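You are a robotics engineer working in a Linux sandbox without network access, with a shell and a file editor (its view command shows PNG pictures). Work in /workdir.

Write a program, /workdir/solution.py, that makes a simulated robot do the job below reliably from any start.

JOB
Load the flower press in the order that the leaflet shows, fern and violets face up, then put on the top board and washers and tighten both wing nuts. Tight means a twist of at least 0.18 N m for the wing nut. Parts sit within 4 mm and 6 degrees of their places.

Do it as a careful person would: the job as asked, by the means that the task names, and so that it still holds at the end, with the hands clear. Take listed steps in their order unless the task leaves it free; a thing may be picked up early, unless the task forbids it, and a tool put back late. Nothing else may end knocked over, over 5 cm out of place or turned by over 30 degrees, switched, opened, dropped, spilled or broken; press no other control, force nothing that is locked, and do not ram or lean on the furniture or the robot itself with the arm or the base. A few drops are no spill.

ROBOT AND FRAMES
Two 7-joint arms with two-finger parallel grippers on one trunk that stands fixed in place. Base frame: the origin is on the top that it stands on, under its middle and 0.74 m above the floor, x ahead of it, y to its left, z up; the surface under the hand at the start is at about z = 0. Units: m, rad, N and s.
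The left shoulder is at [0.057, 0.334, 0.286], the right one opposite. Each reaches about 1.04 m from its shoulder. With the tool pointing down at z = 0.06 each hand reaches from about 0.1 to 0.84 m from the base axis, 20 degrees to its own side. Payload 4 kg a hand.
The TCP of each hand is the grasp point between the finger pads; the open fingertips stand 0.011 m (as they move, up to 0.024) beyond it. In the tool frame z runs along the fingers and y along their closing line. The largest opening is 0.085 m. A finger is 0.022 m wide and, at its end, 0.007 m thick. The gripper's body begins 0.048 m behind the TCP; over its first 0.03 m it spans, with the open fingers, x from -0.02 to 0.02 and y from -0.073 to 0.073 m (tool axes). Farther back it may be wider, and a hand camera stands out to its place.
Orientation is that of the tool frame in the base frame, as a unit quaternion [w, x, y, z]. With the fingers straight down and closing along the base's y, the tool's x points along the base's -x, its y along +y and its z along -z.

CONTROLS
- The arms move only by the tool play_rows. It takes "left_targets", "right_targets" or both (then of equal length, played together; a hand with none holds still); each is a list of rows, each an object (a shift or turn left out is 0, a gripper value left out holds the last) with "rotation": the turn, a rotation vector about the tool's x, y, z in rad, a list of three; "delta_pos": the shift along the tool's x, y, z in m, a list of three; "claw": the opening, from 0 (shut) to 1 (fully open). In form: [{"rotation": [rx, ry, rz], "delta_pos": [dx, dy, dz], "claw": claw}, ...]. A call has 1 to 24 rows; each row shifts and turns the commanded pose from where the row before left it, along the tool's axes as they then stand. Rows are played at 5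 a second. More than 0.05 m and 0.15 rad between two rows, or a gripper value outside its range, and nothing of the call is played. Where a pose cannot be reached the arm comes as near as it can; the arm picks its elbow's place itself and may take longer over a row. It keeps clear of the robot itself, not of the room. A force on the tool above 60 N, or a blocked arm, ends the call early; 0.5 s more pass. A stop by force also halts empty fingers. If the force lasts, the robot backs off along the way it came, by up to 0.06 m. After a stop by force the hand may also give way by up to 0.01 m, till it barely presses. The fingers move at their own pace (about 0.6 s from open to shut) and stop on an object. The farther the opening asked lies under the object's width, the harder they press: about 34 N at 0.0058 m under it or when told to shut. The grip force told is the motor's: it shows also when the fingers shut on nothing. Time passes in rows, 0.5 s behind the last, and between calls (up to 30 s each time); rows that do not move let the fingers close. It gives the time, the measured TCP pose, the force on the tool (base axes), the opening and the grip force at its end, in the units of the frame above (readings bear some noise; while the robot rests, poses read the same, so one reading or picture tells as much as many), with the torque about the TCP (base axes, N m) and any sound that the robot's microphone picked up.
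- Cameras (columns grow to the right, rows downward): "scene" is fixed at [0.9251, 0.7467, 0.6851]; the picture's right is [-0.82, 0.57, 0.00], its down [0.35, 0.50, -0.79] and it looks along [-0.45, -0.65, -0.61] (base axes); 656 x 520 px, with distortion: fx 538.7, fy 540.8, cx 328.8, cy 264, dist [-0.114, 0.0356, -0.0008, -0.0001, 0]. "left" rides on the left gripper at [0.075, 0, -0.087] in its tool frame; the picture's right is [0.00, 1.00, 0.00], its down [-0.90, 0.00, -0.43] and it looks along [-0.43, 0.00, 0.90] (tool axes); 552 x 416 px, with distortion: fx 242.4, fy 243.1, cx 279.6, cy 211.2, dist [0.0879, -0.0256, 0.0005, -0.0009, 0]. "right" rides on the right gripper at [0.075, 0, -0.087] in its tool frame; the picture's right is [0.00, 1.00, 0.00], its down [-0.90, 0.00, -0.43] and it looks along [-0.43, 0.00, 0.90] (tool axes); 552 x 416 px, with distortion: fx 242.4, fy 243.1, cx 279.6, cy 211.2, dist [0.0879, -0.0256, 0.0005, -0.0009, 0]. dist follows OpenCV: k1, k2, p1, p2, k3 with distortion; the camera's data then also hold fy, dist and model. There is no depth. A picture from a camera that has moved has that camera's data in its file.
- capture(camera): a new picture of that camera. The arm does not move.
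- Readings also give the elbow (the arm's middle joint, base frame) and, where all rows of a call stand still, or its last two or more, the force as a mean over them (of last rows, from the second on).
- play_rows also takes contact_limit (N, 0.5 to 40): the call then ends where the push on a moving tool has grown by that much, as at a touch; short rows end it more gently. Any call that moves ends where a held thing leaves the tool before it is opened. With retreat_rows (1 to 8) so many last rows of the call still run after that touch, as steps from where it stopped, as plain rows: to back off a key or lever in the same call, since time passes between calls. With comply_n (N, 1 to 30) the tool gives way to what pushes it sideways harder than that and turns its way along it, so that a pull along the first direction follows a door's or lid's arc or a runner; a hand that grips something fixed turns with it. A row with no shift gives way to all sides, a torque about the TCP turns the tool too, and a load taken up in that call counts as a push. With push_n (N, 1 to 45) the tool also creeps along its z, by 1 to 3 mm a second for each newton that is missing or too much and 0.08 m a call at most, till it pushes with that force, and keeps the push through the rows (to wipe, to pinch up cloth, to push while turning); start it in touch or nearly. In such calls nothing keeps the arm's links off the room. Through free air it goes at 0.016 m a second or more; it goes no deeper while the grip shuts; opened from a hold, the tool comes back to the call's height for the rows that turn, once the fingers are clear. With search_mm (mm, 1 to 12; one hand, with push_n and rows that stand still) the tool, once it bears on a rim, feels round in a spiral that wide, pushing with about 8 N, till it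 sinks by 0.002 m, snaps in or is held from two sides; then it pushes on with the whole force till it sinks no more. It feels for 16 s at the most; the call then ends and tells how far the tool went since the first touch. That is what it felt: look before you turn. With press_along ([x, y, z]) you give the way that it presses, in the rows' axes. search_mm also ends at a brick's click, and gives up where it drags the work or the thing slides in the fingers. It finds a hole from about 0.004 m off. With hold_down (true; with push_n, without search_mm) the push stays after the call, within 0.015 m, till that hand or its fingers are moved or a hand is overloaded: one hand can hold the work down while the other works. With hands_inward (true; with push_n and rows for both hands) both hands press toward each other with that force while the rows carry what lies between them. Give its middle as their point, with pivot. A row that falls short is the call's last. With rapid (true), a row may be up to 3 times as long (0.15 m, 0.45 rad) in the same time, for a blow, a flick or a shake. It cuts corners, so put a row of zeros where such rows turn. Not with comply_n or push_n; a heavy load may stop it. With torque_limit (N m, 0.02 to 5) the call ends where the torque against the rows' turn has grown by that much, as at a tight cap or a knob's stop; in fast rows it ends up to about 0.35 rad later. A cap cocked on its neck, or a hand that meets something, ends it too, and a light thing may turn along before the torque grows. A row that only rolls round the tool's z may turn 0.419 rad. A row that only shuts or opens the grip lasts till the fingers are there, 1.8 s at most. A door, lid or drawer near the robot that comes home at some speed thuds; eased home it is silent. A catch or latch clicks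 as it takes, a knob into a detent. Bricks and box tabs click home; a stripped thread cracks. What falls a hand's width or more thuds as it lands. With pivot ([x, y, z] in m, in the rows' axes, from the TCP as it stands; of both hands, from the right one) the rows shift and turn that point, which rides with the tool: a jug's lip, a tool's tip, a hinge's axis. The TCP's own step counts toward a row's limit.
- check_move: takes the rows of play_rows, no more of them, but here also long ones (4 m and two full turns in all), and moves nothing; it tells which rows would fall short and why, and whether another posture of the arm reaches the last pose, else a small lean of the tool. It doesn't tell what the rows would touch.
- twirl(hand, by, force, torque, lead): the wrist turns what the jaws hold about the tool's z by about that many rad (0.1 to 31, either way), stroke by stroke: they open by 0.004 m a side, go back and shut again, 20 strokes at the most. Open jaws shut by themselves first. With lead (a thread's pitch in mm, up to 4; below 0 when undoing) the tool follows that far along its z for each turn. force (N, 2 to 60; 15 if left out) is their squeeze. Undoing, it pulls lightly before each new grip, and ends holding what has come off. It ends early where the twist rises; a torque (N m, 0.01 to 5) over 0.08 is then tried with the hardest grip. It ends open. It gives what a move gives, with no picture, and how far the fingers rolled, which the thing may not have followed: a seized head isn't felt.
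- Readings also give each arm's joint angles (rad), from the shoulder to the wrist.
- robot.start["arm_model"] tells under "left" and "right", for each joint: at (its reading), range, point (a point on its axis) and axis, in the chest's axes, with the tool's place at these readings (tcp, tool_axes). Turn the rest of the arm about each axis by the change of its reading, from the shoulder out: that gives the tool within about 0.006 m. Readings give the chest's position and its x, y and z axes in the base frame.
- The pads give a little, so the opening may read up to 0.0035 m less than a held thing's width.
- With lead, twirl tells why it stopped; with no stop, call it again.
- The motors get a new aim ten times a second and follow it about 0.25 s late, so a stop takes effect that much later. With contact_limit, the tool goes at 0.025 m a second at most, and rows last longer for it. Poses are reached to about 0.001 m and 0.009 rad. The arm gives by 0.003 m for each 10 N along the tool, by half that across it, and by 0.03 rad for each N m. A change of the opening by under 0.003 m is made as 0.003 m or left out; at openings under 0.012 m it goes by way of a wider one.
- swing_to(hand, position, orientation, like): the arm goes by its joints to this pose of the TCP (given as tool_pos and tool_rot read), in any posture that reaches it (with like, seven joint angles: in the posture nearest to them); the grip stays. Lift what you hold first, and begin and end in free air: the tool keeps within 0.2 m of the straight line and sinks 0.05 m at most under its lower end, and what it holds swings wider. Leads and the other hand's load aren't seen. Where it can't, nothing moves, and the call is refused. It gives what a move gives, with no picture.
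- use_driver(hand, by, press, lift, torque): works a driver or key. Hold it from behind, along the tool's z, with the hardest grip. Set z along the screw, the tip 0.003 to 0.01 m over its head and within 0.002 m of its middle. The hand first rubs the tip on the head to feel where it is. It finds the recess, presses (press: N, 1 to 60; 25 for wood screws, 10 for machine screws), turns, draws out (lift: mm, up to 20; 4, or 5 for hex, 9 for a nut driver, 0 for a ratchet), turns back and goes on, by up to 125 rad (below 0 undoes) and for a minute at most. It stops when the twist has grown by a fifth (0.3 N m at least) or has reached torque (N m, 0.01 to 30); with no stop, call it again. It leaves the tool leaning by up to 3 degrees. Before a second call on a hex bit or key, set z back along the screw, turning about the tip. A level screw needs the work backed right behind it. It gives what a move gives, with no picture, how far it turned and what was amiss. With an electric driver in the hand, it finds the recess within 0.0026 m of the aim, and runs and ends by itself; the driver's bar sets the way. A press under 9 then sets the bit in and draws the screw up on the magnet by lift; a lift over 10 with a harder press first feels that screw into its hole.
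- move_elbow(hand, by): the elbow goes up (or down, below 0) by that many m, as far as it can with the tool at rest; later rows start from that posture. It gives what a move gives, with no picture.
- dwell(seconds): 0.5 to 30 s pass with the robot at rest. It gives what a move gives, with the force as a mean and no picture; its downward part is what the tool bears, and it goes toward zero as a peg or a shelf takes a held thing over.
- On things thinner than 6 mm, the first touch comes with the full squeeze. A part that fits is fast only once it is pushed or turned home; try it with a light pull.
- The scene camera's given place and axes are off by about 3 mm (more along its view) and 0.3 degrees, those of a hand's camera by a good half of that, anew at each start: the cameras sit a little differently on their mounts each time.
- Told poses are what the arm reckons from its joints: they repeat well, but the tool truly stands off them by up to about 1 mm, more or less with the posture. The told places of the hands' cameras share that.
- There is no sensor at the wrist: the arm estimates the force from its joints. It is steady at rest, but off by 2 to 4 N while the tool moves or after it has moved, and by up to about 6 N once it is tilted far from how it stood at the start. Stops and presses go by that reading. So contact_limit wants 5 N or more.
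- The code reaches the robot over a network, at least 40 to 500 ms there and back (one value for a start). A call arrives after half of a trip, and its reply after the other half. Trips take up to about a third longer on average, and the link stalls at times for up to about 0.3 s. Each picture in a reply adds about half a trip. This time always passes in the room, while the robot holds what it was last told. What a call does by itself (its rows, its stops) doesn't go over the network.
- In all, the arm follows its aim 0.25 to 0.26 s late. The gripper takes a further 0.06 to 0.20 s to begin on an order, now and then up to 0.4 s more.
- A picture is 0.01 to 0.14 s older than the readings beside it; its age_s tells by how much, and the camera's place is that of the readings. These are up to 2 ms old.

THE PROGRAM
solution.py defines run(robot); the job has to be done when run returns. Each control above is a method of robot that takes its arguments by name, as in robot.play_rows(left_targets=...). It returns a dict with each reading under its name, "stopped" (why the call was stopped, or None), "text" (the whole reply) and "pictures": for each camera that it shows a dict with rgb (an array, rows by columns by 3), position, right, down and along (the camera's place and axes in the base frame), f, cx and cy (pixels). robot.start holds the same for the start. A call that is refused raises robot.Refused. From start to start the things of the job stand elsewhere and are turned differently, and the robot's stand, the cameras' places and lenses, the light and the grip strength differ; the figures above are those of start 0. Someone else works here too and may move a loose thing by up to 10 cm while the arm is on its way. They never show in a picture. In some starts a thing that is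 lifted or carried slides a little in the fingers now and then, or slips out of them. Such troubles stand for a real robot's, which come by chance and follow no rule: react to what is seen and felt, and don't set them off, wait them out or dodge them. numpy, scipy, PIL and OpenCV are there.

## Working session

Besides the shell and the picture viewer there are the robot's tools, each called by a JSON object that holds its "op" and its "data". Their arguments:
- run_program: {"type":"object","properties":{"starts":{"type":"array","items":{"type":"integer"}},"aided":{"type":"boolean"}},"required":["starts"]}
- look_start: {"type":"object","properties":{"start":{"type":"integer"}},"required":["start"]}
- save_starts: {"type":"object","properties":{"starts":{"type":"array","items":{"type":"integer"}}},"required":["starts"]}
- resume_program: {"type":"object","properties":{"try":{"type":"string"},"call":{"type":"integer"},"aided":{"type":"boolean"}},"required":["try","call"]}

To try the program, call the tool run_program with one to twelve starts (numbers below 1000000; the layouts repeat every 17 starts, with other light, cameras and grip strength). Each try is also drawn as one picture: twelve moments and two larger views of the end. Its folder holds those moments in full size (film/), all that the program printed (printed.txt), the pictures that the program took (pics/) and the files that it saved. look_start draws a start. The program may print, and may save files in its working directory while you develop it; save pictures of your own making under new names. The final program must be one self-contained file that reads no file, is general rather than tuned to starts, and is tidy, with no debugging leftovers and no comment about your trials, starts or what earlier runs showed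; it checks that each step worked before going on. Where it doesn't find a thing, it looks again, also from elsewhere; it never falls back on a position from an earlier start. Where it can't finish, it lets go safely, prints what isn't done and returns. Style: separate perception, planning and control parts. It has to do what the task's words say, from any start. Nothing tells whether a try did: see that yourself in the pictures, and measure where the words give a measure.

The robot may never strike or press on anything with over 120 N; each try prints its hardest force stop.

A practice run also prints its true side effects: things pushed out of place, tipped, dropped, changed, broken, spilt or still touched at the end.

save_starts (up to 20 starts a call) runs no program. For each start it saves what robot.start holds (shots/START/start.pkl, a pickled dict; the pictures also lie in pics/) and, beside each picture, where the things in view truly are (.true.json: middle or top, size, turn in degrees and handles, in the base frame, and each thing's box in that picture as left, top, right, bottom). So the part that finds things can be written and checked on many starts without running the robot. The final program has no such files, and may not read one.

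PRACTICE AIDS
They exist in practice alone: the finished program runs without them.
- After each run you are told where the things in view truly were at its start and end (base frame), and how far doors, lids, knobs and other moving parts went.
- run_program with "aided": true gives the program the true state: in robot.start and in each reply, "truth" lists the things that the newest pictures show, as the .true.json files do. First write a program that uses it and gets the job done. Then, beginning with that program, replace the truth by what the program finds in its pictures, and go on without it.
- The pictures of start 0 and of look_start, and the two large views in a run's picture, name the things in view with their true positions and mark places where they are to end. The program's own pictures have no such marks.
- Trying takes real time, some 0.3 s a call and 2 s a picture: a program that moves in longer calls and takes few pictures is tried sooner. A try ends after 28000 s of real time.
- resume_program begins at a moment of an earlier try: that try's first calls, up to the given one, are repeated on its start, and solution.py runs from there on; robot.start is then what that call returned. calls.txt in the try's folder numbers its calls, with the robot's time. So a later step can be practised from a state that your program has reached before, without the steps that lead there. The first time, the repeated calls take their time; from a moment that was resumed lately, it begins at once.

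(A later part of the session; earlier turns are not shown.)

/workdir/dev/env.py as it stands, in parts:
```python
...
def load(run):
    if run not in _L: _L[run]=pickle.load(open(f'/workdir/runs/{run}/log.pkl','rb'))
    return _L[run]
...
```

View /workdir/dev/a.png

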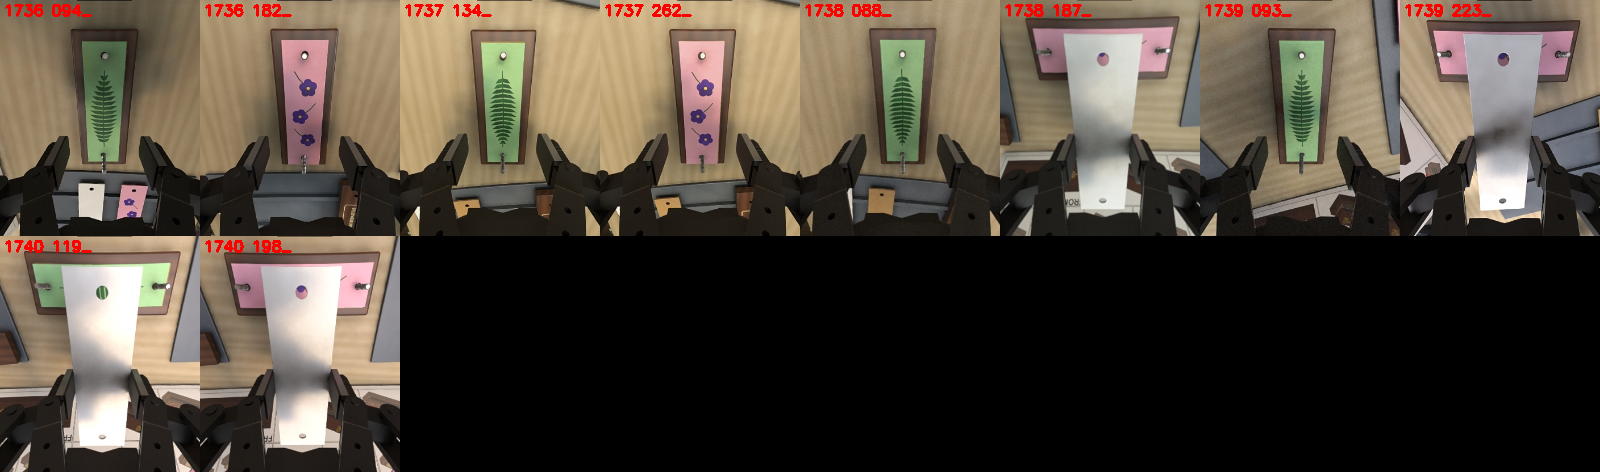

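{"op": "run_program", "data": {"starts": [1741,1742,1743,1744,1745,1746,1747,1748,1749,1750]}}

```text
start 1741: the program ran to its end; ended at 1124 s after 810 calls; force stops 0; side effects: none; picture: runs/051_start1741/film.png
truly, at the start (base frame, m): press base middle [0.445, 0.021, 0.032], turned 45.0 degrees; vent card middle [0.376, -0.244, 0.016], turned 47.0 degrees; fern blotter middle [0.595, 0.201, 0.015], turned 46.0 degrees; cover blotter middle [0.256, -0.132, 0.015], turned 47.0 degrees; vent card middle [0.196, -0.076, 0.016], turned 47.0 degrees; violet blotter middle [0.316, -0.188, 0.015], turned 47.0 degrees; cover blotter middle [0.713, 0.087, 0.015], turned 46.0 degrees; vent card middle [0.654, 0.144, 0.016], turned 46.0 degrees; top board middle [0.536, 0.258, 0.02], turned 46.0 degrees; washer middle [0.165, -0.231, 0.015], turned 47.0 degrees; washer middle [0.689, 0.296, 0.015], turned 46.0 degrees; wing nut middle [0.223, -0.286, 0.016], turned 137.0 degrees; wing nut middle [0.731, 0.371, 0.007], turned 141.0 degrees; flower press leaflet middle [0.273, 0.241, 0.133], turned 40.0 degrees; right sheet rack middle [0.642, 0.191, 0.009], turned 46.0 degrees; left sheet rack middle [0.268, -0.179, 0.009], turned 47.0 degrees
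truly, at the end (base frame, m): press base middle [0.442, 0.023, 0.032], turned 36.0 degrees; vent card middle [0.441, 0.024, 0.021], turned 36.0 degrees; top board middle [0.441, 0.023, 0.043], turned 37.0 degrees; washer middle [0.384, -0.019, 0.049], turned 129.0 degrees; washer middle [0.5, 0.066, 0.049], turned -141.0 degrees; wing nut middle [0.5, 0.066, 0.06], turned 90.0 degrees; wing nut middle [0.384, -0.019, 0.06], turned 123.0 degrees
Done: the press is loaded and both wing nuts are tight.

start 1742: the program ran to its end; ended at 1145 s after 868 calls; force stops 0; side effects: none; picture: runs/051_start1742/film.png
truly, at the start (base frame, m): press base middle [0.426, -0.018, 0.032], turned 110.0 degrees; vent card middle [0.374, -0.245, 0.016], turned 45.0 degrees; fern blotter middle [0.604, 0.223, 0.015], turned 40.0 degrees; cover blotter middle [0.258, -0.129, 0.015], turned 45.0 degrees; vent card middle [0.2, -0.071, 0.016], turned 45.0 degrees; violet blotter middle [0.316, -0.187, 0.015], turned 45.0 degrees; cover blotter middle [0.71, 0.097, 0.015], turned 40.0 degrees; vent card middle [0.657, 0.16, 0.016], turned 40.0 degrees; top board middle [0.552, 0.286, 0.02], turned 40.0 degrees; washer middle [0.164, -0.225, 0.015], turned 45.0 degrees; washer middle [0.707, 0.308, 0.015], turned 40.0 degrees; wing nut middle [0.215, -0.327, 0.007], turned -93.0 degrees; wing nut middle [0.759, 0.247, 0.016], turned 130.0 degrees; flower press leaflet middle [0.274, 0.24, 0.133], turned 45.0 degrees; right sheet rack middle [0.651, 0.208, 0.009], turned 40.0 degrees; left sheet rack middle [0.269, -0.177, 0.009], turned 45.0 degrees
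truly, at the end (base frame, m): press base middle [0.43, -0.011, 0.032], turned 105.0 degrees; vent card middle [0.431, -0.012, 0.028], turned -75.0 degrees; fern blotter middle [0.43, -0.011, 0.024], turned -75.0 degrees; cover blotter middle [0.431, -0.011, 0.026], turned -75.0 degrees; vent card middle [0.431, -0.012, 0.021], turned -75.0 degrees; violet blotter middle [0.43, -0.012, 0.031], turned -75.0 degrees; cover blotter middle [0.429, -0.011, 0.033], turned 105.0 degrees; vent card middle [0.43, -0.013, 0.035], turned -75.0 degrees; top board middle [0.429, -0.013, 0.043], turned -75.0 degrees; washer middle [0.449, -0.081, 0.049], turned 80.0 degrees; washer middle [0.412, 0.058, 0.049], turned -108.0 degrees; wing nut middle [0.448, -0.081, 0.06], turned 165.0 degrees; wing nut middle [0.412, 0.058, 0.06], turned -175.0 degrees
Trouble: the fern blotter slipped out of the left hand.
Trouble: the fern blotter slipped out of the left hand.
Trouble: the cover blotter slipped out of the left hand.
Trouble: the fingers did not shut on it squarely.
Trouble: the right arm finds no free way.
Done: the press is loaded and both wing nuts are tight.

start 1743: the program ran to its end; ended at 1361 s after 982 calls; force stops 0; side effects: none; picture: runs/051_start1743/film.png
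truly, at the start (base frame, m): press base middle [0.45, 0.08, 0.032], turned 90.0 degrees; vent card middle [0.596, -0.163, 0.016], turned 88.0 degrees; fern blotter middle [0.439, 0.325, 0.015], turned 93.0 degrees; cover blotter middle [0.432, -0.158, 0.015], turned 88.0 degrees; vent card middle [0.35, -0.156, 0.016], turned 88.0 degrees; violet blotter middle [0.514, -0.161, 0.015], turned 88.0 degrees; cover blotter middle [0.602, 0.335, 0.015], turned 93.0 degrees; vent card middle [0.52, 0.33, 0.016], turned 93.0 degrees; top board middle [0.357, 0.32, 0.02], turned 93.0 degrees; washer middle [0.429, -0.292, 0.015], turned 88.0 degrees; washer middle [0.432, 0.459, 0.015], turned 93.0 degrees; wing nut middle [0.469, -0.33, 0.007], turned -115.0 degrees; wing nut middle [0.39, 0.48, 0.008], turned -9.0 degrees; left sheet rack middle [0.472, -0.186, 0.009], turned 88.0 degrees; right sheet rack middle [0.478, 0.354, 0.009], turned 93.0 degrees; flower press leaflet middle [0.183, 0.013, 0.133], turned 95.0 degrees
truly, at the end (base frame, m): press base middle [0.455, 0.083, 0.032], turned 78.0 degrees; vent card middle [0.456, 0.083, 0.035], turned 79.0 degrees; fern blotter middle [0.455, 0.084, 0.024], turned 79.0 degrees; vent card middle [0.456, 0.082, 0.021], turned 79.0 degrees; violet blotter middle [0.455, 0.083, 0.031], turned 78.0 degrees; cover blotter middle [0.455, 0.083, 0.026], turned 78.0 degrees; vent card middle [0.455, 0.083, 0.028], turned 78.0 degrees; top board middle [0.455, 0.082, 0.043], turned 79.0 degrees; washer middle [0.47, 0.153, 0.049], turned 55.0 degrees; washer middle [0.441, 0.012, 0.049], turned 11.0 degrees; wing nut middle [0.47, 0.153, 0.06], turned 130.0 degrees; wing nut middle [0.441, 0.012, 0.06], turned -47.0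 degrees; seedling tray middle [0.38, 0.91, 0.194], turned -90.0 degrees; moisture meter middle [0.65, 0.867, 0.17], turned -90.0 degrees
Trouble: the fingers did not shut on it squarely.
Trouble: the fingers did not shut on it squarely.
Trouble: the fingers met something.
Trouble: the fingers met something.
Trouble: the wing nut slipped out of the left hand.
Done: the press is loaded and both wing nuts are tight.

start 1744: the program ran to its end; ended at 1054 s after 792 calls; force stops 0; side effects: none; picture: runs/051_start1744/film.png
truly, at the start (base frame, m): press base middle [0.445, 0.021, 0.032], turned 45.0 degrees; vent card middle [0.374, -0.245, 0.016], turned 45.0 degrees; fern blotter middle [0.603, 0.178, 0.015], turned 47.0 degrees; cover blotter middle [0.258, -0.129, 0.015], turned 45.0 degrees; vent card middle [0.2, -0.071, 0.016], turned 45.0 degrees; violet blotter middle [0.316, -0.187, 0.015], turned 45.0 degrees; cover blotter middle [0.722, 0.065, 0.015], turned 47.0 degrees; vent card middle [0.662, 0.122, 0.016], turned 47.0 degrees; top board middle [0.543, 0.234, 0.02], turned 47.0 degrees; washer middle [0.164, -0.225, 0.015], turned 45.0 degrees; washer middle [0.695, 0.275, 0.015], turned 47.0 degrees; wing nut middle [0.175, -0.288, 0.007], turned -41.0 degrees; wing nut middle [0.679, 0.305, 0.013], turned 38.0 degrees; flower press leaflet middle [0.249, 0.214, 0.133], turned 47.0 degrees; right sheet rack middle [0.65, 0.169, 0.009], turned 47.0 degrees; left sheet rack middle [0.269, -0.177, 0.009], turned 45.0 degrees
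truly, at the end (base frame, m): press base middle [0.448, 0.024, 0.032], turned 39.0 degrees; fern blotter middle [0.447, 0.023, 0.024], turned -142.0 degrees; vent card middle [0.447, 0.023, 0.021], turned 38.0 degrees; violet blotter middle [0.448, 0.023, 0.031], turned 38.0 degrees; vent card middle [0.447, 0.022, 0.028], turned 38.0 degrees; top board middle [0.447, 0.023, 0.043], turned 39.0 degrees; washer middle [0.504, 0.069, 0.049], turned -29.0 degrees; washer middle [0.391, -0.022, 0.049], turned 60.0 degrees; wing nut middle [0.504, 0.069, 0.06], turned 89.0 degrees; wing nut middle [0.391, -0.021, 0.06], turned 106.0 degrees
Trouble: no arm can get there.
Trouble: no arm can get there.
Done: the press is loaded and both wing nuts are tight.

start 1745: the program ran to its end; ended at 1028 s after 750 calls; force stops 0; side effects: none; picture: runs/051_start1745/film.png
truly, at the start (base frame, m): press base middle [0.445, 0.021, 0.032], turned 45.0 degrees; vent card middle [0.385, -0.234, 0.016], turned 47.0 degrees; fern blotter middle [0.594, 0.201, 0.015], turned 45.0 degrees; cover blotter middle [0.264, -0.123, 0.015], turned 47.0 degrees; vent card middle [0.204, -0.067, 0.016], turned 47.0 degrees; violet blotter middle [0.325, -0.178, 0.015], turned 47.0 degrees; cover blotter middle [0.71, 0.086, 0.015], turned 45.0 degrees; vent card middle [0.652, 0.144, 0.016], turned 45.0 degrees; top board middle [0.535, 0.259, 0.02], turned 45.0 degrees; washer middle [0.688, 0.296, 0.015], turned 45.0 degrees; wing nut middle [0.174, -0.282, 0.007], turned 170.0 degrees; wing nut middle [0.718, 0.373, 0.007], turned 85.0 degrees; flower press leaflet middle [0.27, 0.231, 0.133], turned 46.0 degrees; left sheet rack middle [0.277, -0.17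, 0.009], turned 47.0 degrees; right sheet rack middle [0.641, 0.191, 0.009], turned 45.0 degrees
truly, at the end (base frame, m): press base middle [0.445, 0.025, 0.032], turned 41.0 degrees; fern blotter middle [0.445, 0.025, 0.024], turned -139.0 degrees; vent card middle [0.444, 0.025, 0.021], turned 41.0 degrees; cover blotter middle [0.445, 0.024, 0.033], turned 41.0 degrees; vent card middle [0.445, 0.024, 0.028], turned 41.0 degrees; top board middle [0.444, 0.024, 0.043], turned 42.0 degrees; washer middle [0.391, -0.023, 0.049], turned 155.0 degrees; washer middle [0.499, 0.072, 0.049], turned -138.0 degrees; wing nut middle [0.499, 0.072, 0.06], turned -74.0 degrees; wing nut middle [0.39, -0.023, 0.06], turned 101.0 degrees
Trouble: the press is not where it was.
Trouble: the press is not to be seen from close by.
Trouble: the press is not where it was.
Trouble: the press is not where it was.
Done: the press is loaded and both wing nuts are tight.

start 1746: the program ran to its end; ended at 1079 s after 645 calls; force stops 0; side effects: none; picture: runs/051_start1746/film.png
truly, at the start (base frame, m): press base middle [0.486, -0.013, 0.032], turned 3.0 degrees; vent card middle [0.636, -0.22, 0.016], turned 85.0 degrees; fern blotter middle [0.489, 0.235, 0.015], turned 93.0 degrees; cover blotter middle [0.472, -0.206, 0.015], turned 85.0 degrees; vent card middle [0.391, -0.199, 0.016], turned 85.0 degrees; violet blotter middle [0.554, -0.213, 0.015], turned 85.0 degrees; cover blotter middle [0.653, 0.245, 0.015], turned 93.0 degrees; vent card middle [0.571, 0.24, 0.016], turned 93.0 degrees; top board middle [0.407, 0.231, 0.02], turned 93.0 degrees; washer middle [0.462, -0.34, 0.015], turned 85.0 degrees; washer middle [0.482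, 0.369, 0.015], turned 93.0 degrees; wing nut middle [0.51, -0.358, 0.013], turned -25.0 degrees; wing nut middle [0.562, 0.374, 0.016], turned -177.0 degrees; right sheet rack middle [0.528, 0.264, 0.009], turned 93.0 degrees; left sheet rack middle [0.511, -0.236, 0.009], turned 85.0 degrees; flower press leaflet middle [0.219, -0.012, 0.133], turned 92.0 degrees
truly, at the end (base frame, m): press base middle [0.483, -0.019, 0.032], turned -8.0 degrees; vent card middle [0.483, -0.018, 0.035], turned 173.0 degrees; fern blotter middle [0.484, -0.019, 0.024], turned -7.0 degrees; cover blotter middle [0.482, -0.02, 0.033], turned 173.0 degrees; vent card middle [0.484, -0.019, 0.021], turned 173.0 degrees; violet blotter middle [0.482, -0.02, 0.031], turned 173.0 degrees; cover blotter middle [0.484, -0.02, 0.026], turned -7.0 degrees; vent card middle [0.484, -0.019, 0.028], turned -7.0 degrees; top board middle [0.483, -0.018, 0.043], turned 173.0 degrees; washer middle [0.555, -0.029, 0.049], turned 148.0 degrees; washer middle [0.412, -0.01, 0.049], turned 14.0 degrees; wing nut middle [0.412, -0.01, 0.06], turned 58.0 degrees; wing nut middle [0.555, -0.029, 0.06], turned 41.0 degrees
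Trouble: the violet blotter slipped out of the right hand.
Trouble: the fingers met something.
Done: the press is loaded and both wing nuts are tight.

start 1747: the program ran to its end; ended at 1199 s after 818 calls; force stops 0; side effects: none; picture: runs/051_start1747/film.png
truly, at the start (base frame, m): press base middle [0.445, 0.021, 0.032], turned 45.0 degrees; vent card middle [0.375, -0.248, 0.016], turned 41.0 degrees; fern blotter middle [0.603, 0.183, 0.015], turned 43.0 degrees; cover blotter middle [0.266, -0.125, 0.015], turned 41.0 degrees; vent card middle [0.212, -0.063, 0.016], turned 41.0 degrees; violet blotter middle [0.321, -0.186, 0.015], turned 41.0 degrees; cover blotter middle [0.714, 0.062, 0.015], turned 43.0 degrees; vent card middle [0.659, 0.122, 0.016], turned 43.0 degrees; top board middle [0.547, 0.243, 0.02], turned 43.0 degrees; washer middle [0.166, -0.214, 0.015], turned 41.0 degrees; washer middle [0.702, 0.273, 0.015], turned 43.0 degrees; wing nut middle [0.207, -0.277, 0.012], turned 117.0 degrees; wing nut middle [0.756, 0.214, 0.016], turned 133.0 degrees; flower press leaflet middle [0.235, 0.207, 0.133], turned 43.0 degrees; left sheet rack middle [0.274, -0.173, 0.009], turned 41.0 degrees; right sheet rack middle [0.65, 0.17, 0.009], turned 43.0 degrees
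truly, at the end (base frame, m): press base middle [0.442, 0.024, 0.032], turned 39.0 degrees; vent card middle [0.441, 0.023, 0.035], turned 38.0 degrees; fern blotter middle [0.441, 0.023, 0.024], turned -141.0 degrees; cover blotter middle [0.441, 0.024, 0.026], turned 38.0 degrees; vent card middle [0.441, 0.023, 0.021], turned 38.0 degrees; violet blotter middle [0.441, 0.024, 0.031], turned 38.0 degrees; cover blotter middle [0.442, 0.024, 0.033], turned 38.0 degrees; vent card middle [0.441, 0.024, 0.028], turned 38.0 degrees; top board middle [0.442, 0.024, 0.043], turned 40.0 degrees; washer middle [0.498, 0.069, 0.049], turned -29.0 degrees; washer middle [0.386, -0.021, 0.049], turned 106.0 degrees; wing nut middle [0.498, 0.069, 0.06], turned 100.0 degrees; wing nut middle [0.385, -0.021, 0.06], turned 131.0 degrees
Trouble: the press does not stay in its place.
Done: the press is loaded and both wing nuts are tight.

start 1748: the program ran to its end; ended at 1041 s after 695 calls; force stops 0; side effects: none; picture: runs/051_start1748/film.png
truly, at the start (base frame, m): press base middle [0.404, 0.012, 0.032], turned 132.0 degrees; vent card middle [0.384, -0.253, 0.016], turned 49.0 degrees; fern blotter middle [0.593, 0.176, 0.015], turned 48.0 degrees; cover blotter middle [0.259, -0.147, 0.015], turned 49.0 degrees; vent card middle [0.197, -0.093, 0.016], turned 49.0 degrees; violet blotter middle [0.321, -0.2, 0.015], turned 49.0 degrees; cover blotter middle [0.714, 0.066, 0.015], turned 48.0 degrees; vent card middle [0.653, 0.121, 0.016], turned 48.0 degrees; top board middle [0.532, 0.231, 0.02], turned 48.0 degrees; washer middle [0.173, -0.249, 0.015], turned 49.0 degrees; washer middle [0.683, 0.275, 0.015], turned 48.0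 degrees; wing nut middle [0.2, -0.288, 0.013], turned 112.0 degrees; wing nut middle [0.742, 0.221, 0.016], turned 138.0 degrees; right sheet rack middle [0.64, 0.168, 0.009], turned 48.0 degrees; left sheet rack middle [0.273, -0.193, 0.009], turned 49.0 degrees; flower press leaflet middle [0.216, 0.188, 0.133], turned 41.0 degrees
truly, at the end (base frame, m): press base middle [0.403, 0.016, 0.032], turned 121.0 degrees; vent card middle [0.403, 0.017, 0.035], turned 122.0 degrees; fern blotter middle [0.403, 0.016, 0.024], turned -58.0 degrees; cover blotter middle [0.403, 0.017, 0.026], turned 122.0 degrees; vent card middle [0.403, 0.016, 0.021], turned -58.0 degrees; violet blotter middle [0.403, 0.017, 0.031], turned 121.0 degrees; cover blotter middle [0.402, 0.017, 0.033], turned -59.0 degrees; vent card middle [0.403, 0.016, 0.028], turned -59.0 degrees; top board middle [0.402, 0.016, 0.043], turned -58.0 degrees; washer middle [0.441, -0.046, 0.049], turned 83.0 degrees; washer middle [0.365, 0.077, 0.049], turned 10.0 degrees; wing nut middle [0.44, -0.046, 0.06], turned -175.0 degrees; wing nut middle [0.365, 0.077, 0.06], turned 176.0 degrees
Done: the press is loaded and both wing nuts are tight.

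start 1749: the program ran to its end; ended at 865 s after 615 calls; force stops 0; side effects: none; picture: runs/051_start1749/film.png
truly, at the start (base frame, m): press base middle [0.45, -0.02, 0.032], turned 90.0 degrees; vent card middle [0.581, -0.263, 0.016], turned 90.0 degrees; fern blotter middle [0.428, 0.233, 0.015], turned 87.0 degrees; cover blotter middle [0.417, -0.261, 0.015], turned 90.0 degrees; vent card middle [0.335, -0.261, 0.016], turned 90.0 degrees; violet blotter middle [0.499, -0.262, 0.015], turned 90.0 degrees; cover blotter middle [0.592, 0.224, 0.015], turned 87.0 degrees; vent card middle [0.51, 0.228, 0.016], turned 87.0 degrees; top board middle [0.346, 0.237, 0.02], turned 87.0 degrees; washer middle [0.417, -0.395, 0.015], turned 90.0 degrees; washer middle [0.436, 0.367, 0.015], turned 87.0 degrees; wing nut middle [0.507, -0.427, 0.008], turned -11.0 degrees; wing nut middle [0.516, 0.362, 0.016], turned 177.0 degrees; right sheet rack middle [0.47, 0.257, 0.009], turned 87.0 degrees; left sheet rack middle [0.458, -0.288, 0.009], turned 90.0 degrees; flower press leaflet middle [0.171, -0.013, 0.133], turned 93.0 degrees
truly, at the end (base frame, m): press base middle [0.452, -0.015, 0.032], turned 85.0 degrees; vent card middle [0.453, -0.015, 0.028], turned 85.0 degrees; fern blotter middle [0.453, -0.014, 0.024], turned 85.0 degrees; cover blotter middle [0.452, -0.015, 0.026], turned 86.0 degrees; vent card middle [0.453, -0.015, 0.021], turned 85.0 degrees; violet blotter middle [0.452, -0.015, 0.031], turned 86.0 degrees; cover blotter middle [0.452, -0.015, 0.033], turned 86.0 degrees; vent card middle [0.453, -0.015, 0.035], turned 86.0 degrees; top board middle [0.452, -0.015, 0.043], turned 86.0 degrees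; washer middle [0.447, -0.087, 0.049], turned -162.0 degrees; washer middle [0.458, 0.057, 0.049], turned 17.0 degrees; wing nut middle [0.458, 0.057, 0.06], turned -30.0 degrees; wing nut middle [0.446, -0.087, 0.06], turned 148.0 degrees
Done: the press is loaded and both wing nuts are tight.

start 1750: the program ran to its end; ended at 944 s after 679 calls; force stops 0; side effects: none; picture: runs/051_start1750/film.png
truly, at the start (base frame, m): press base middle [0.445, 0.01, 0.032], turned -48.0 degrees; vent card middle [0.385, -0.263, 0.016], turned 45.0 degrees; fern blotter middle [0.581, 0.183, 0.015], turned 49.0 degrees; cover blotter middle [0.269, -0.146, 0.015], turned 45.0 degrees; vent card middle [0.212, -0.088, 0.016], turned 45.0 degrees; violet blotter middle [0.327, -0.204, 0.015], turned 45.0 degrees; cover blotter middle [0.704, 0.075, 0.015], turned 49.0 degrees; vent card middle [0.642, 0.129, 0.016], turned 49.0 degrees; top board middle [0.519, 0.237, 0.02], turned 49.0 degrees; washer middle [0.175, -0.241, 0.015], turned 45.0 degrees; washer middle [0.67, 0.284, 0.015], turned 49.0 degrees; wing nut middle [0.231, -0.298, 0.016], turned 135.0 degrees; wing nut middle [0.691, 0.4, 0.007], turned -107.0 degrees; flower press leaflet middle [0.237, 0.192, 0.133], turned 43.0 degrees; left sheet rack middle [0.28, -0.193, 0.009], turned 45.0 degrees; right sheet rack middle [0.629, 0.176, 0.009], turned 49.0 degrees
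truly, at the end (base frame, m): press base middle [0.445, 0.013, 0.032], turned -56.0 degrees; vent card middle [0.446, 0.014, 0.035], turned -56.0 degrees; cover blotter middle [0.446, 0.013, 0.026], turned 124.0 degrees; vent card middle [0.446, 0.014, 0.021], turned 124.0 degrees; violet blotter middle [0.446, 0.014, 0.031], turned 124.0 degrees; vent card middle [0.445, 0.013, 0.028], turned -56.0 degrees; top board middle [0.445, 0.012, 0.043], turned -55.0 degrees; washer middle [0.486, -0.046, 0.049], turned 56.0 degrees; washer middle [0.404, 0.073, 0.049], turned 11.0 degrees; wing nut middle [0.405, 0.073, 0.06], turned -171.0 degrees; wing nut middle [0.486, -0.046, 0.06], turned -13.0 degrees
Trouble: the violet blotter slipped out of the left hand.
Trouble: the cover blotter slipped out of the left hand.
Done: the press is loaded and both wing nuts are tight.
```

```bash
cd /workdir && cp solution.py dev/solution_051.py && python3 dev/faces.py 051 && ls runs/051_start1741 && ls runs/051_start1741/film | head -20 && tail -5 runs/051_start1741/calls.txt && cat dev/faces.py
```

```text
calls.txt
film
film.png
pics
printed.txt
solution.py
00_0s.png
01_36s.png
02_84s.png
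03_120s.png
04_189s.png
05_259s.png
06_396s.png
07_545s.png
08_675s.png
09_790s.png
10_979s.png
11_1124s.png
806 1113.6 s check_move
807 1118.4 s play_rows
808 1119.4 s play_rows
809 1119.6 s check_move
810 1124.4 s play_rows
import sys,glob,cv2,numpy as np,json
# for each run: the last hand pictures in which the fern blotter / violet blotter fill a good part of the view
def mask(im,kind):
    h=cv2.cvtColor(cv2.GaussianBlur(im,(0,0),1.5),cv2.COLOR_BGR2HSV).astype(int); H,S,V=h[...,0],h[...,1],h[...,2]
    return ((H>35)&(H<80)&(S>45)&(V>70)) if kind==0 else ((H>135)&(H<178)&(S>35)&(V>90))
rows=[]
for d in sorted(sum([glob.glob('/workdir/runs/'+a+'_*') for a in sys.argv[1:]],[])):
    fs=[f for f in sorted(glob.glob(d+'/pics/*.png'),key=lambda f:int(f.split('/')[-1].split('_')[0])) if 'scene' not in f]; tiles=[]
    for kind in (0,1):
        best=None
        for f in fs:
            c=json.load(open(f[:-3]+'json'))
            if c['position'][2]>0.24: continue
            im=cv2.imread(f); m=mask(im,kind).astype(np.uint8); n,lab,st,cen=cv2.connectedComponentsWithStats(cv2.morphologyEx(m,cv2.MORPH_CLOSE,np.ones((9,9))))
            if n>1:
                k=1+st[1:,4].argmax()
                if st[k,4]>6500 and abs(cen[k][0]-276)<50: best=(f,im)
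        t=cv2.resize(best[1][:,100:452],(200,236)) if best else np.zeros((236,200,3),np.uint8)
        cv2.putText(t,d.split('start')[-1]+' '+(best[0].split('/')[-1][:4] if best else ''),(3,15),0,0.5,(0,0,255),2); tiles.append(t)
    rows.append(np.hstack(tiles))
while len(rows)%4: rows.append(rows[0]*0)
cv2.imwrite('/workdir/dev/a.png',np.vstack([np.hstack(rows[i:i+4]) for i in range(0,len(rows),4)]))
```

View /workdir/runs/051_start1741/film.png

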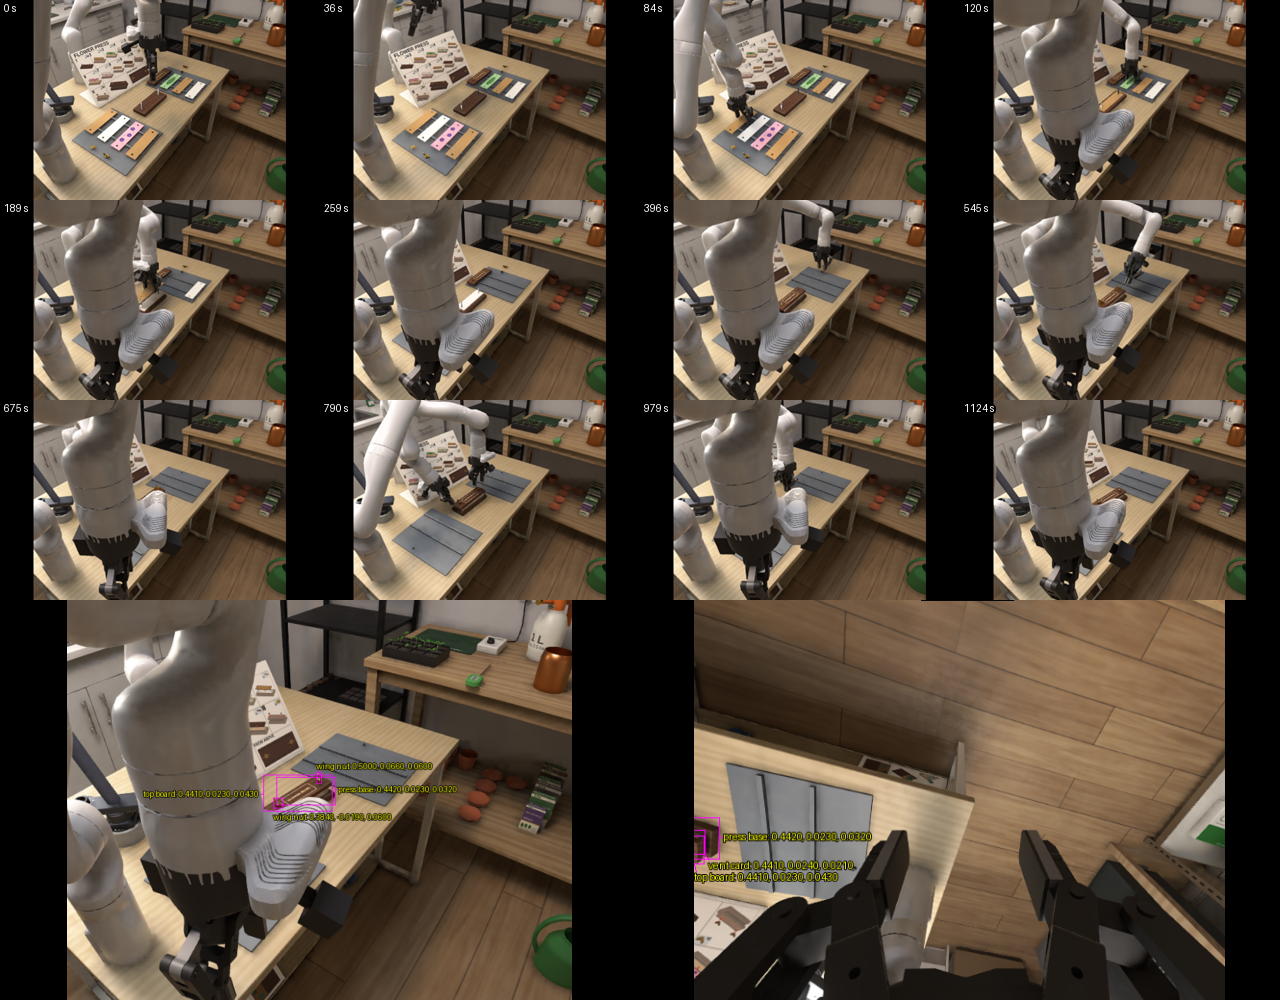

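View /workdir/dev/a.png

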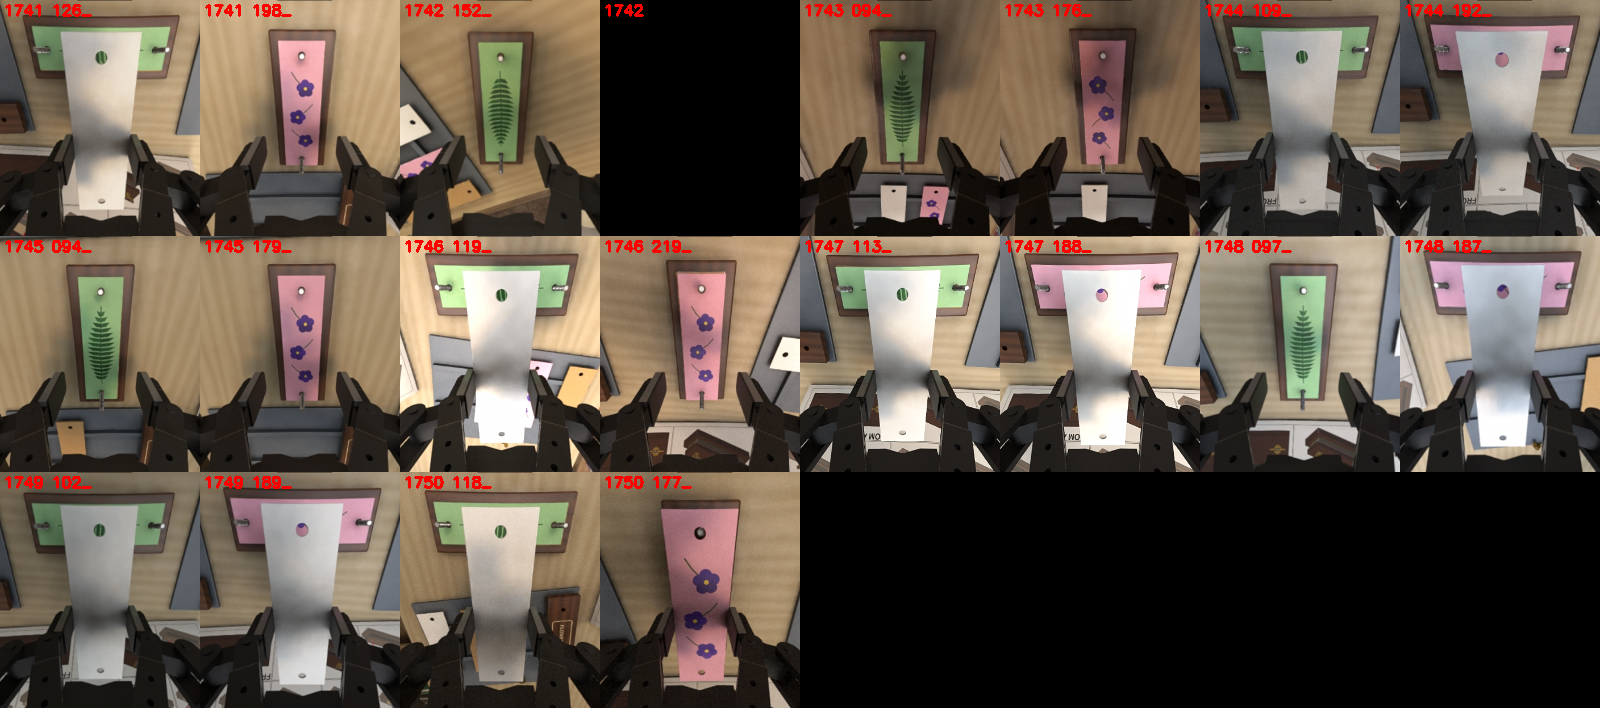

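```bash
cd /workdir && cat dev/env.py | head -60; cat src/40_scout.py; ls runs/051_start1741/pics | head -8; cat runs/051_start1741/pics/$(ls runs/051_start1741/pics | grep json | tail -1)
```

```text
import glob,sys,pickle,time
sys.path.insert(0,'/workdir/dev')
exec(''.join(open(f).read() for f in sorted(glob.glob('/workdir/src/*.py'))))
from sheet import tile
from truth import truth
np.set_printoptions(precision=2,suppress=True,linewidth=200)
def hand_view(pic,gap=0.085):
    v=View(pic); v.gap=gap
    m=Body(CAMERA_OFFSET,np.column_stack([[0,1,0],unit(np.array([-0.9017,0,-0.4324])),unit(np.array([-0.4324,0,0.9017]))]))
    ax=v.camera.axes@m.axes.T; v.tool=Body(v.camera.position-ax@CAMERA_OFFSET,ax); return v
def draw_box(im,view,b,col=(0,255,0),k=1):
    pts,_=box_outline(b.kind,b.to_local(view.eye))
    for p in view.project(b.to_world(pts)): cv2.circle(im,tuple(((p+0.5)*k-0.5).round().astype(int).tolist()),1,col,-1)
_L={}
def load(run):
    if run not in _L: _L[run]=pickle.load(open(f'/workdir/runs/{run}/log.pkl','rb'))
    return _L[run]
def lv(run,i):
    e=load(run)[i]; cam=e[0]; v=View(e[1]['pictures'][cam])
    if cam=='scene': v.info={}; v.truth=e[1].get('truth'); return v
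    d=e[3]; v.tool=Body(*d['tool']); v.camera=v.camera.moved(d['mount'][:3],d['mount'][3:])
    v=v.behind(*(v.tool.to_world(p) for p in finger_parts(d['gap']))); v.info=d; v.rd=e[2]; v.truth=e[1].get('truth'); v.cam=cam
    v.held=Body(*d['held']) if d['held'] else None
    v.press=Body(*d['press'],'press base') if d['press'] else None
    return v
def up(v,k=2): return cv2.resize(np.clip(v.rgb,0,255).astype(np.uint8),None,fx=k,fy=k,interpolation=cv2.INTER_CUBIC)
def save(im,name='dev/a.png'): cv2.imwrite('/workdir/'+name,im[...,::-1])
def F(x): return f"<{x.kind} {np.round(x.position*1000,1)} y{np.degrees(x.yaw):.1f} t{np.degrees(x.tilt):.1f} s{x.score:.2f}>" if x is not None else 'None'
def tr(v,name): return [t for t in (v.truth or []) if t['name']==name]
def show_edges(v,body,reach=0.006,k=2):
    im=up(v,k); im[cv2.resize(v.hidden,im.shape[1::-1],interpolation=cv2.INTER_NEAREST)>0,2]=200
    e=find_edges(v,body,reach); draw_box(im,v,body,k=k)
    if e:
        for p,w in zip(e.pixels,e.weights): cv2.circle(im,tuple(((p+0.5)*k-0.5).round().astype(int).tolist()),2,(255,int(255*(1-w)),0),-1)
    return im
def crop(v,parts,centre=None,half=0.03,n=300):
    c=v.project(centre if centre is not None else middle_of(parts[0])); s=v.pixel_size(centre if centre is not None else middle_of(parts[0])); z=n/(2*half/s)
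    pix=c+ (np.stack(np.meshgrid(*[np.arange(n)]*2),-1)-n/2)/z
    im=cv2.remap(np.clip(v.rgb,0,255).astype(np.uint8),pix[...,0].astype(np.float32),pix[...,1].astype(np.float32),cv2.INTER_CUBIC)
    im=np.clip(255*(im/255.)**0.7,0,255).astype(np.uint8)
    for part,col in zip(parts,[(0,255,0),(0,255,255),(255,0,255)]):
        for piece in BRASS_SHAPES[part.kind]:
            q=((v.project(part.to_world(piece))-c)*z+n/2).astype(np.float32)
            cv2.polylines(im,[np.int32(cv2.convexHull(q)*16)],True,col,1,cv2.LINE_AA,4)
    return im
def layout_of(s,stack=True):
    T=truth(s); L=Layout()
    t=[t for t in T if 'base' in t['name']][0]; L.press=Body.level(*t['centre'][:2],0.02,np.radians(t['yaw']),'press base')
    st=pickle.load(open(f'/workdir/shots/{s}/start.pkl','rb')); v=View(st['pictures']['scene']); L.leaflet=find_leaflet(v)
    for t in T:
        if 'rack' in t['name']:
            r=Body.level(*t['centre'][:2],RACK_SIZE[2],np.radians(t['yaw']),'rack')
            if sum(r.to_local(q['centre'])[0] for q in T if q['name'] in LAYER_SIZE and np.linalg.norm(r.position-q['centre'])<0.17)<0: r.axes=r.axes@turn_z(np.pi)
            L.racks.append(r)
    if stack: L.stack=['vent card','fern blotter','cover blotter','vent card','violet blotter','cover blotter','vent card','top board']
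    return L


# ======================================================================================
# The job: looking for things
# ======================================================================================

STRAYING = 0.11                         # how far beyond the racks a lost thing is looked for
SURVEY_SPOTS = [np.array([x, y, 0.0]) for x in (0.45, 0.2, 0.7) for y in (0.0, 0.32, -0.32)]


class Scout:
    """Moves the cameras to find things, and keeps the layout up to date."""

    def __init__(self, robot, arms, layout):
        self.robot, self.arms, self.layout = robot, arms, layout
        self.brass = []                 # washers and nuts that still lie about

    def view_of(self, target, distance):
        options = [Option(arm, [viewpoint(target, distance, yaw, pitch)], cost=20 * abs(pitch - 0.3))
                   for arm in self.arms for yaw in ALL_YAWS[::2] for pitch in (0.44, 0.2, -0.1)]
        return begin(ranked(options)).arm.look()

    def overviews(self, near=SURVEY_SPOTS[0]):
        """Yields pictures of the table: the scene camera's, then the hands' from one place after another."""
        for arm in self.arms:
            arm.park()
        yield View(self.robot.capture(camera="scene")["pictures"]["scene"])
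        near = near * [1, 1, 0]
        others = [spot for spot in SURVEY_SPOTS if np.linalg.norm(spot - near) > 0.1]
        for spot in [near, *sorted(others, key=lambda spot: np.linalg.norm(spot - near))]:
            with suppress(NoWay):
                yield self.view_of(spot, 0.40 + 0.5 * self.layout.floor)

    def survey(self):
        """Finds the leaflet, the racks, the press and the layers. Returns the layers' order."""
        layout, order = self.layout, None
        kinds = [kind for kind, count in LAYER_COUNT.items() for _ in range(count)]
        for view in self.overviews():
            if order is None:
                leaflet = find_leaflet(view)
                if leaflet.score > 0.65:
                    layout.leaflet, layout.floor = leaflet, 0.0
                    reading, doubt = read_leaflet(view, leaflet, kinds)
                    order = reading if doubt < 3.5 else None
            self.note_boxes(view)
            if order and layout.press and len(layout.racks) == 2:
                return order
        raise Trouble("the leaflet, the press or a rack is not to be seen")

    def survey_again(self):
        """Looks whether the leaflet or a rack has been moved."""
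        layout, view = self.layout, next(self.overviews())
        leaflet = find_leaflet(view)
        if leaflet.score > 0.65 and apart(leaflet, layout.leaflet) > 0.015:
            layout.leaflet = leaflet
        for rack, known in itertools.product(find_racks(view, layout.leaflet), layout.racks):
            if 0.015 < apart(rack, known) < 0.14:
                known.position, known.axes = rack.position, turn_z(same_way_round(rack.yaw, known.yaw))

    def note_boxes(self, view):
        layout = self.layout
        for rack in find_racks(view, layout.leaflet):
            if all(apart(rack, known) > 0.2 for known in layout.racks):
                layout.racks.append(rack)
        if layout.press is None:
            for press in find_boxes(view, layout.leaflet, "press base", BASE_SIZE[2], 3):
                if press.score > 0.68 and not self.rack_under(press):
                    layout.press = fit_box([view], press)
                    break
        for kind, count in LAYER_COUNT.items():
            for layer in find_boxes(view, layout.leaflet, kind, RAIL_TOP + LAYER_SIZE[kind][2], count + 2):
                known = [other for other in layout.layers if other.kind == kind]
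                if (layer.score > 0.5 and self.rack_under(layer) and len(known) < count
                        and all(apart(layer, other) > 0.04 for other in layout.layers)):
                    layer = fit_box([view], layer)
                    layout.layers += [layer] if layer.score > 0.4 else []
        for rack in layout.racks:
            if sum(rack.to_local(layer.position)[0] for layer in layout.layers if self.rack_under(layer) is rack) < 0:
                rack.axes = rack.axes @ turn_z(np.pi)

    def rack_under(self, thing):
        return next((rack for rack in self.layout.racks
                     if (np.abs(rack.to_local(thing.position)[:2]) < np.array(RACK_SIZE[:2]) / 2).all()), None)

    def calibrate(self, arm):
        """Learns how a hand's camera sits, by looking at the press from two opposite sides."""
        for _ in range(3):
            press = self.layout.press
            lookouts = [press_lookout(press, press.yaw + turned, back=0.0) for turned in (0, np.pi)]
            lookouts += cross_lookouts(press)[:2]
            option = begin(ranked([Option(arm, [a, b], cost=30 * np.cos(a[3] - b[3]))
                                   for a, b in itertools.permutations(lookouts, 2)]))
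            views = [arm.look()]
            arm.travel(option.free[1])
            views.append(arm.look())
            spread = LYING + [0, 0, 0.005, 0, 0, 0]
            found = [recognise_box([view], self.layout.leaflet, press, spread) for view in views]
            if all(found) and apart(*found) < 0.012:
                guess = Body.level(*found[1].position[:2], BASE_SIZE[2], found[1].yaw, press.kind)
                arm.mount = fit_mount(views, guess)
                self.layout.press = fit_box(views, guess)
                return
            self.search_press()
        raise Trouble("the press base is not to be seen from close by")

    def search_press(self):
        layout = self.layout
        for view in self.overviews(layout.press.position):
            found = find_boxes(view, layout.leaflet, "press base", BASE_SIZE[2], 3, map(material_of, layout.stack))
            found = [press for press in found if press.score > 0.55 and apart(press, layout.press) < 0.15]
            if found:
                yaw = same_way_round(found[0].yaw, layout.press.yaw)
                layout.press = Body.level(*found[0].position, yaw, "press base")
                return
        raise Trouble("the press is not to be seen")

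    def measure_press(self, view):
        """Updates the press's place from a view from above. Returns whether the view was good for that."""
        layout, before = self.layout, self.layout.press
        closed = "top board" in layout.stack

        def fitted(guess):
            layout.press = Body.level(*guess.position, same_way_round(guess.yaw, before.yaw), before.kind)
            covered = ([layout.space_of("wing nut", end) for end in (0, 1)] if closed
                       else [corners_of(layout.top_of_press)] * bool(layout.stack))
            guess = Body(layout.press.position, layout.press.axes, "closed press" if closed else before.kind)
            press = fit_box([view.behind(*covered)], guess, LYING + [0, 0, 0.0005, 0, 0, 0], 0.006)
            return Body.level(*press.position[:2], BASE_SIZE[2], press.yaw, before.kind, press.score)

        press = fitted(before)
        found = press.score > 0.45 and apart(press, before) < 0.002
        if not found or press.score < 0.6:
            nearby = find_boxes(view, layout.leaflet, before.kind, layout.stack_top if closed else BASE_SIZE[2], 2,
                                map(material_of, layout.stack))
            guesses = [guess.moved([shift, 0, 0], np.zeros(3)) for guess in (press, *nearby)
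                       if apart(guess, before) < 0.14 for shift in sorted(np.linspace(-0.024, 0.024, 9), key=abs)]
            best = fitted(max(map(fitted, guesses), key=lambda fit: fit.score))
            if best.score > 0.6:
                press, found = best, True
        layout.press = press if found else before
        return found and apart(press, before) < 0.01

    def view_press(self):
        press = self.layout.press
        return begin(ranked([Option(arm, [press_lookout(press, press.yaw + turned)], gap=0.07)
                             for arm in self.arms for turned in (0, np.pi)])).arm.look()

    def locate_press(self):
        """Measures the press with an empty hand's camera. Returns the last view."""
        for _ in range(4):
            before, view = self.layout.press, self.view_press()
            if self.measure_press(view):
                return view
            if self.layout.press is before:
                self.search_press()
        raise Trouble("the press is not to be seen from close by")

    def note_stacked(self, view, kind):
        """Adds a layer of this kind to the stack if the view shows it lying flat on top. Returns whether it does."""
        layout, press = self.layout, self.layout.press
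        layout.stack.append(kind)
        check = has_its_colour if kind == "top board" else lies_at
        if self.measure_press(view) and check(view, layout.top_of_press):
            return True
        layout.stack.pop()
        layout.press = press
        return False

    def pinpoint_stud(self, view, end, has_washer):
        """Corrects the closed press's place by a close view of one stud, or of the washer on it."""
        layout = self.layout
        guess = expected = stud = layout.seat("stud", STUD_TOP, end)
        if has_washer:
            guess = expected = layout.seat("washer", layout.stack_top, end)
            patch = Patch(view.behind(corners_of(stud)), middle_of(guess))
        else:
            patch = Patch(view, middle_of(stud), steel_evidence)
            shifts = itertools.product(np.linspace(-0.006, 0.006, 5), repeat=2)
            guess = max((stud.moved([*shift, 0], np.zeros(3)) for shift in shifts), key=patch.support)
        found = refine_brass([patch], guess, np.array([0.001, 0.001, 0, 0, 0, 0]))
        plain = found.score > 0.7 and not has_washer
        if found.score > 0.4 and apart(found, expected) < (0.009 if plain else 0.0025):
            layout.press.position = layout.press.position + found.position - expected.position
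        return found

    def search_layer(self, kind, near):
        """Yields places where a layer of this kind may lie, other than the known ones."""
        layout = self.layout
        tried = [layer for layer in layout.layers if layer.kind == kind]
        for view in self.overviews(near):
            found = [box for top in (0.01, 0.045) for box in find_boxes(view, layout.leaflet, kind, top, 5)]
            for layer in sorted(found, key=lambda layer: -layer.score):
                offsets = [np.cross(other.position - view.eye, unit(layer.position - view.eye)) for other in tried]
                if (layer.score > 0.45 and layout.overhang(layer.position) < STRAYING
                        and all(np.linalg.norm(offset) > 0.02 for offset in offsets)):
                    tried.append(layer)
                    yield layer

    def examine_layer(self, guess):
        """Measures a layer that may lie anyhow, from two places. Its tilt is better told by what it rests on."""
        options = []
        for yaw in guess.yaw + ALL_YAWS[::3]:
            middle, aside = viewpoint(guess.position + 0.05 * heading(yaw), 0.28, yaw, 0.2), heading(yaw + np.pi / 2)
            options += [Option(arm, [shifted(middle, side * aside) for side in (0.05, -0.05)], gap=MAX_GAP)
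                        for arm in self.arms]
        option = begin(ranked(options))
        views = [option.arm.look()]
        option.arm.travel(option.free[1])
        views.append(option.arm.look())
        layer = find_fallen(views, self.layout.leaflet, guess)
        if layer is None:
            raise NotThere(f"no {guess.kind} lies where one was expected")
        for rack in self.layout.racks:
            self.measure_rack(rack, views, 0.5)
        ends = np.outer([0.5, -0.5], [LAYER_SIZE[layer.kind][0], 0, 0])
        poses = [pose for inset in (0.003, 0.011) for pose in self.layout.resting_poses(layer, inset)
                 if np.abs(pose.to_world(ends) - layer.to_world(ends)).max() < 0.005]
        fits = [fit_box(views, pose, reach=0.006) for pose in poses if layer.seen_from(pose).tilt < 0.22]
        return max(fits, key=lambda fit: fit.score, default=layer)

    def brass_spots(self, view, height=0.012):
        """Leads to the loose brass parts that a view shows on the table, on the racks and on the top board."""
        layout, board = self.layout, self.layout.top_of_press
        grounds = ("table", "rack", *LAYER_SIZE)
        view = view.behind(*layout.fitted_spaces())
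        spots = [spot for spot in find_brass(view.behind(corners_of(board)), layout.leaflet, height, grounds)
                 if layout.overhang(spot.position) < STRAYING * (spot.score > 0.65) + 0.01]
        if view.tool:
            spots += [spot for spot in find_brass(view, layout.leaflet, layout.stack_top + 0.005, (*grounds, "wood"))
                      if box_distance(spot.position, board, [0.1, 0.032, 0.02]) < 0]
        return spots

    def note_brass(self, view, dismissed=()):
        """Adds what this view shows to the leads, but for places that are known or have been looked at."""
        self.brass += [spot for spot in self.brass_spots(view)
                       if spot.score > 0.4 and all(apart(spot, known) > 0.02 for known in [*self.brass, *dismissed])]

    def measure_rack(self, rack, views, least_score):
        found = fit_box(views, rack, reach=0.018)
        if found.score > least_score:
            rack.position, rack.axes = found.position, found.axes

    def survey_racks(self):
        """Measures the emptied racks from close by and notes the brass parts on and round them."""
        for rack in self.layout.racks:
            with suppress(NoWay):
                view = self.view_of(rack.to_world([-0.05, 0, 0]), 0.36)
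                self.measure_rack(rack, [view], 0.4)
                self.note_brass(view)

    def search_brass(self, kind, near):
        """Yields places where a washer or a wing nut may lie: those on the press first, then the likeliest."""
        def rank(spot):
            on_press = spot.position[2] > BASE_SIZE[2]
            return (spot.kind != kind) - 2 * on_press - spot.score + np.linalg.norm(spot.position - near)

        tried = []
        for view in itertools.chain([None], self.overviews(near)):
            if view:
                self.note_brass(view, tried)
            for spot in sorted(self.brass, key=rank):
                if spot in self.brass and spot not in tried and (spot.kind == kind or isinstance(spot, Lead)):
                    tried.append(spot)
                    yield spot
000_left.json
000_left.png
000_right.json
000_right.png
000_scene.json
000_scene.png
010_scene.json
010_scene.png
{"position": [0.5385, 0.1338, 0.2362], "right": [0.8557, -0.5174, -0.0026], "down": [-0.466, -0.7728, 0.431], "along": [-0.225, -0.3676, -0.9024], "f": 242.4, "cx": 279.6, "cy": 211.2, "fy": 243.1, "dist": [0.0879, -0.0256, 0.0005, -0.0009, 0], "model": "radial", "age_s": 0.041}
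```

```bash
cd /workdir && cat > dev/stages.py <<'EOF'
import sys,glob,cv2,numpy as np,json
# the picture taken straight after each release over the press: the one that follows a low picture from the same place
rows=[]
for d in sorted(glob.glob('/workdir/runs/'+sys.argv[1]+'_*')):
    fs=[f for f in sorted(glob.glob(d+'/pics/*.png'),key=lambda f:int(f.split('/')[-1].split('_')[0])) if 'scene' not in f]
    cs=[json.load(open(f[:-3]+'json')) for f in fs]; tiles=[]
    for i in range(1,len(fs)):
        a,b=np.array(cs[i-1]['position']),np.array(cs[i]['position'])
        if fs[i].split('_')[-1]==fs[i-1].split('_')[-1] and np.linalg.norm((a-b)[:2])<0.008 and 0.012<b[2]-a[2]<0.05 and b[2]>0.17:
            t=cv2.resize(cv2.imread(fs[i])[20:330,190:370],(84,145),interpolation=cv2.INTER_AREA)
            cv2.putText(t,fs[i].split('/')[-1][:3],(2,11),0,0.38,(0,0,255),1); tiles.append(t)
    tiles=(tiles+[np.zeros((145,84,3),np.uint8)]*9)[:9]
    r=np.hstack(tiles); cv2.putText(r,d.split('start')[-1],(2,138),0,0.55,(0,255,255),2); rows.append(np.pad(r,((0,4),(0,10),(0,0))))
while len(rows)%2: rows.append(rows[0]*0)
cv2.imwrite('/workdir/dev/b.png',np.vstack([np.hstack(rows[i:i+2]) for i in range(0,len(rows),2)]))
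EOF
python3 dev/stages.py 051
```

```text
(no output)
```

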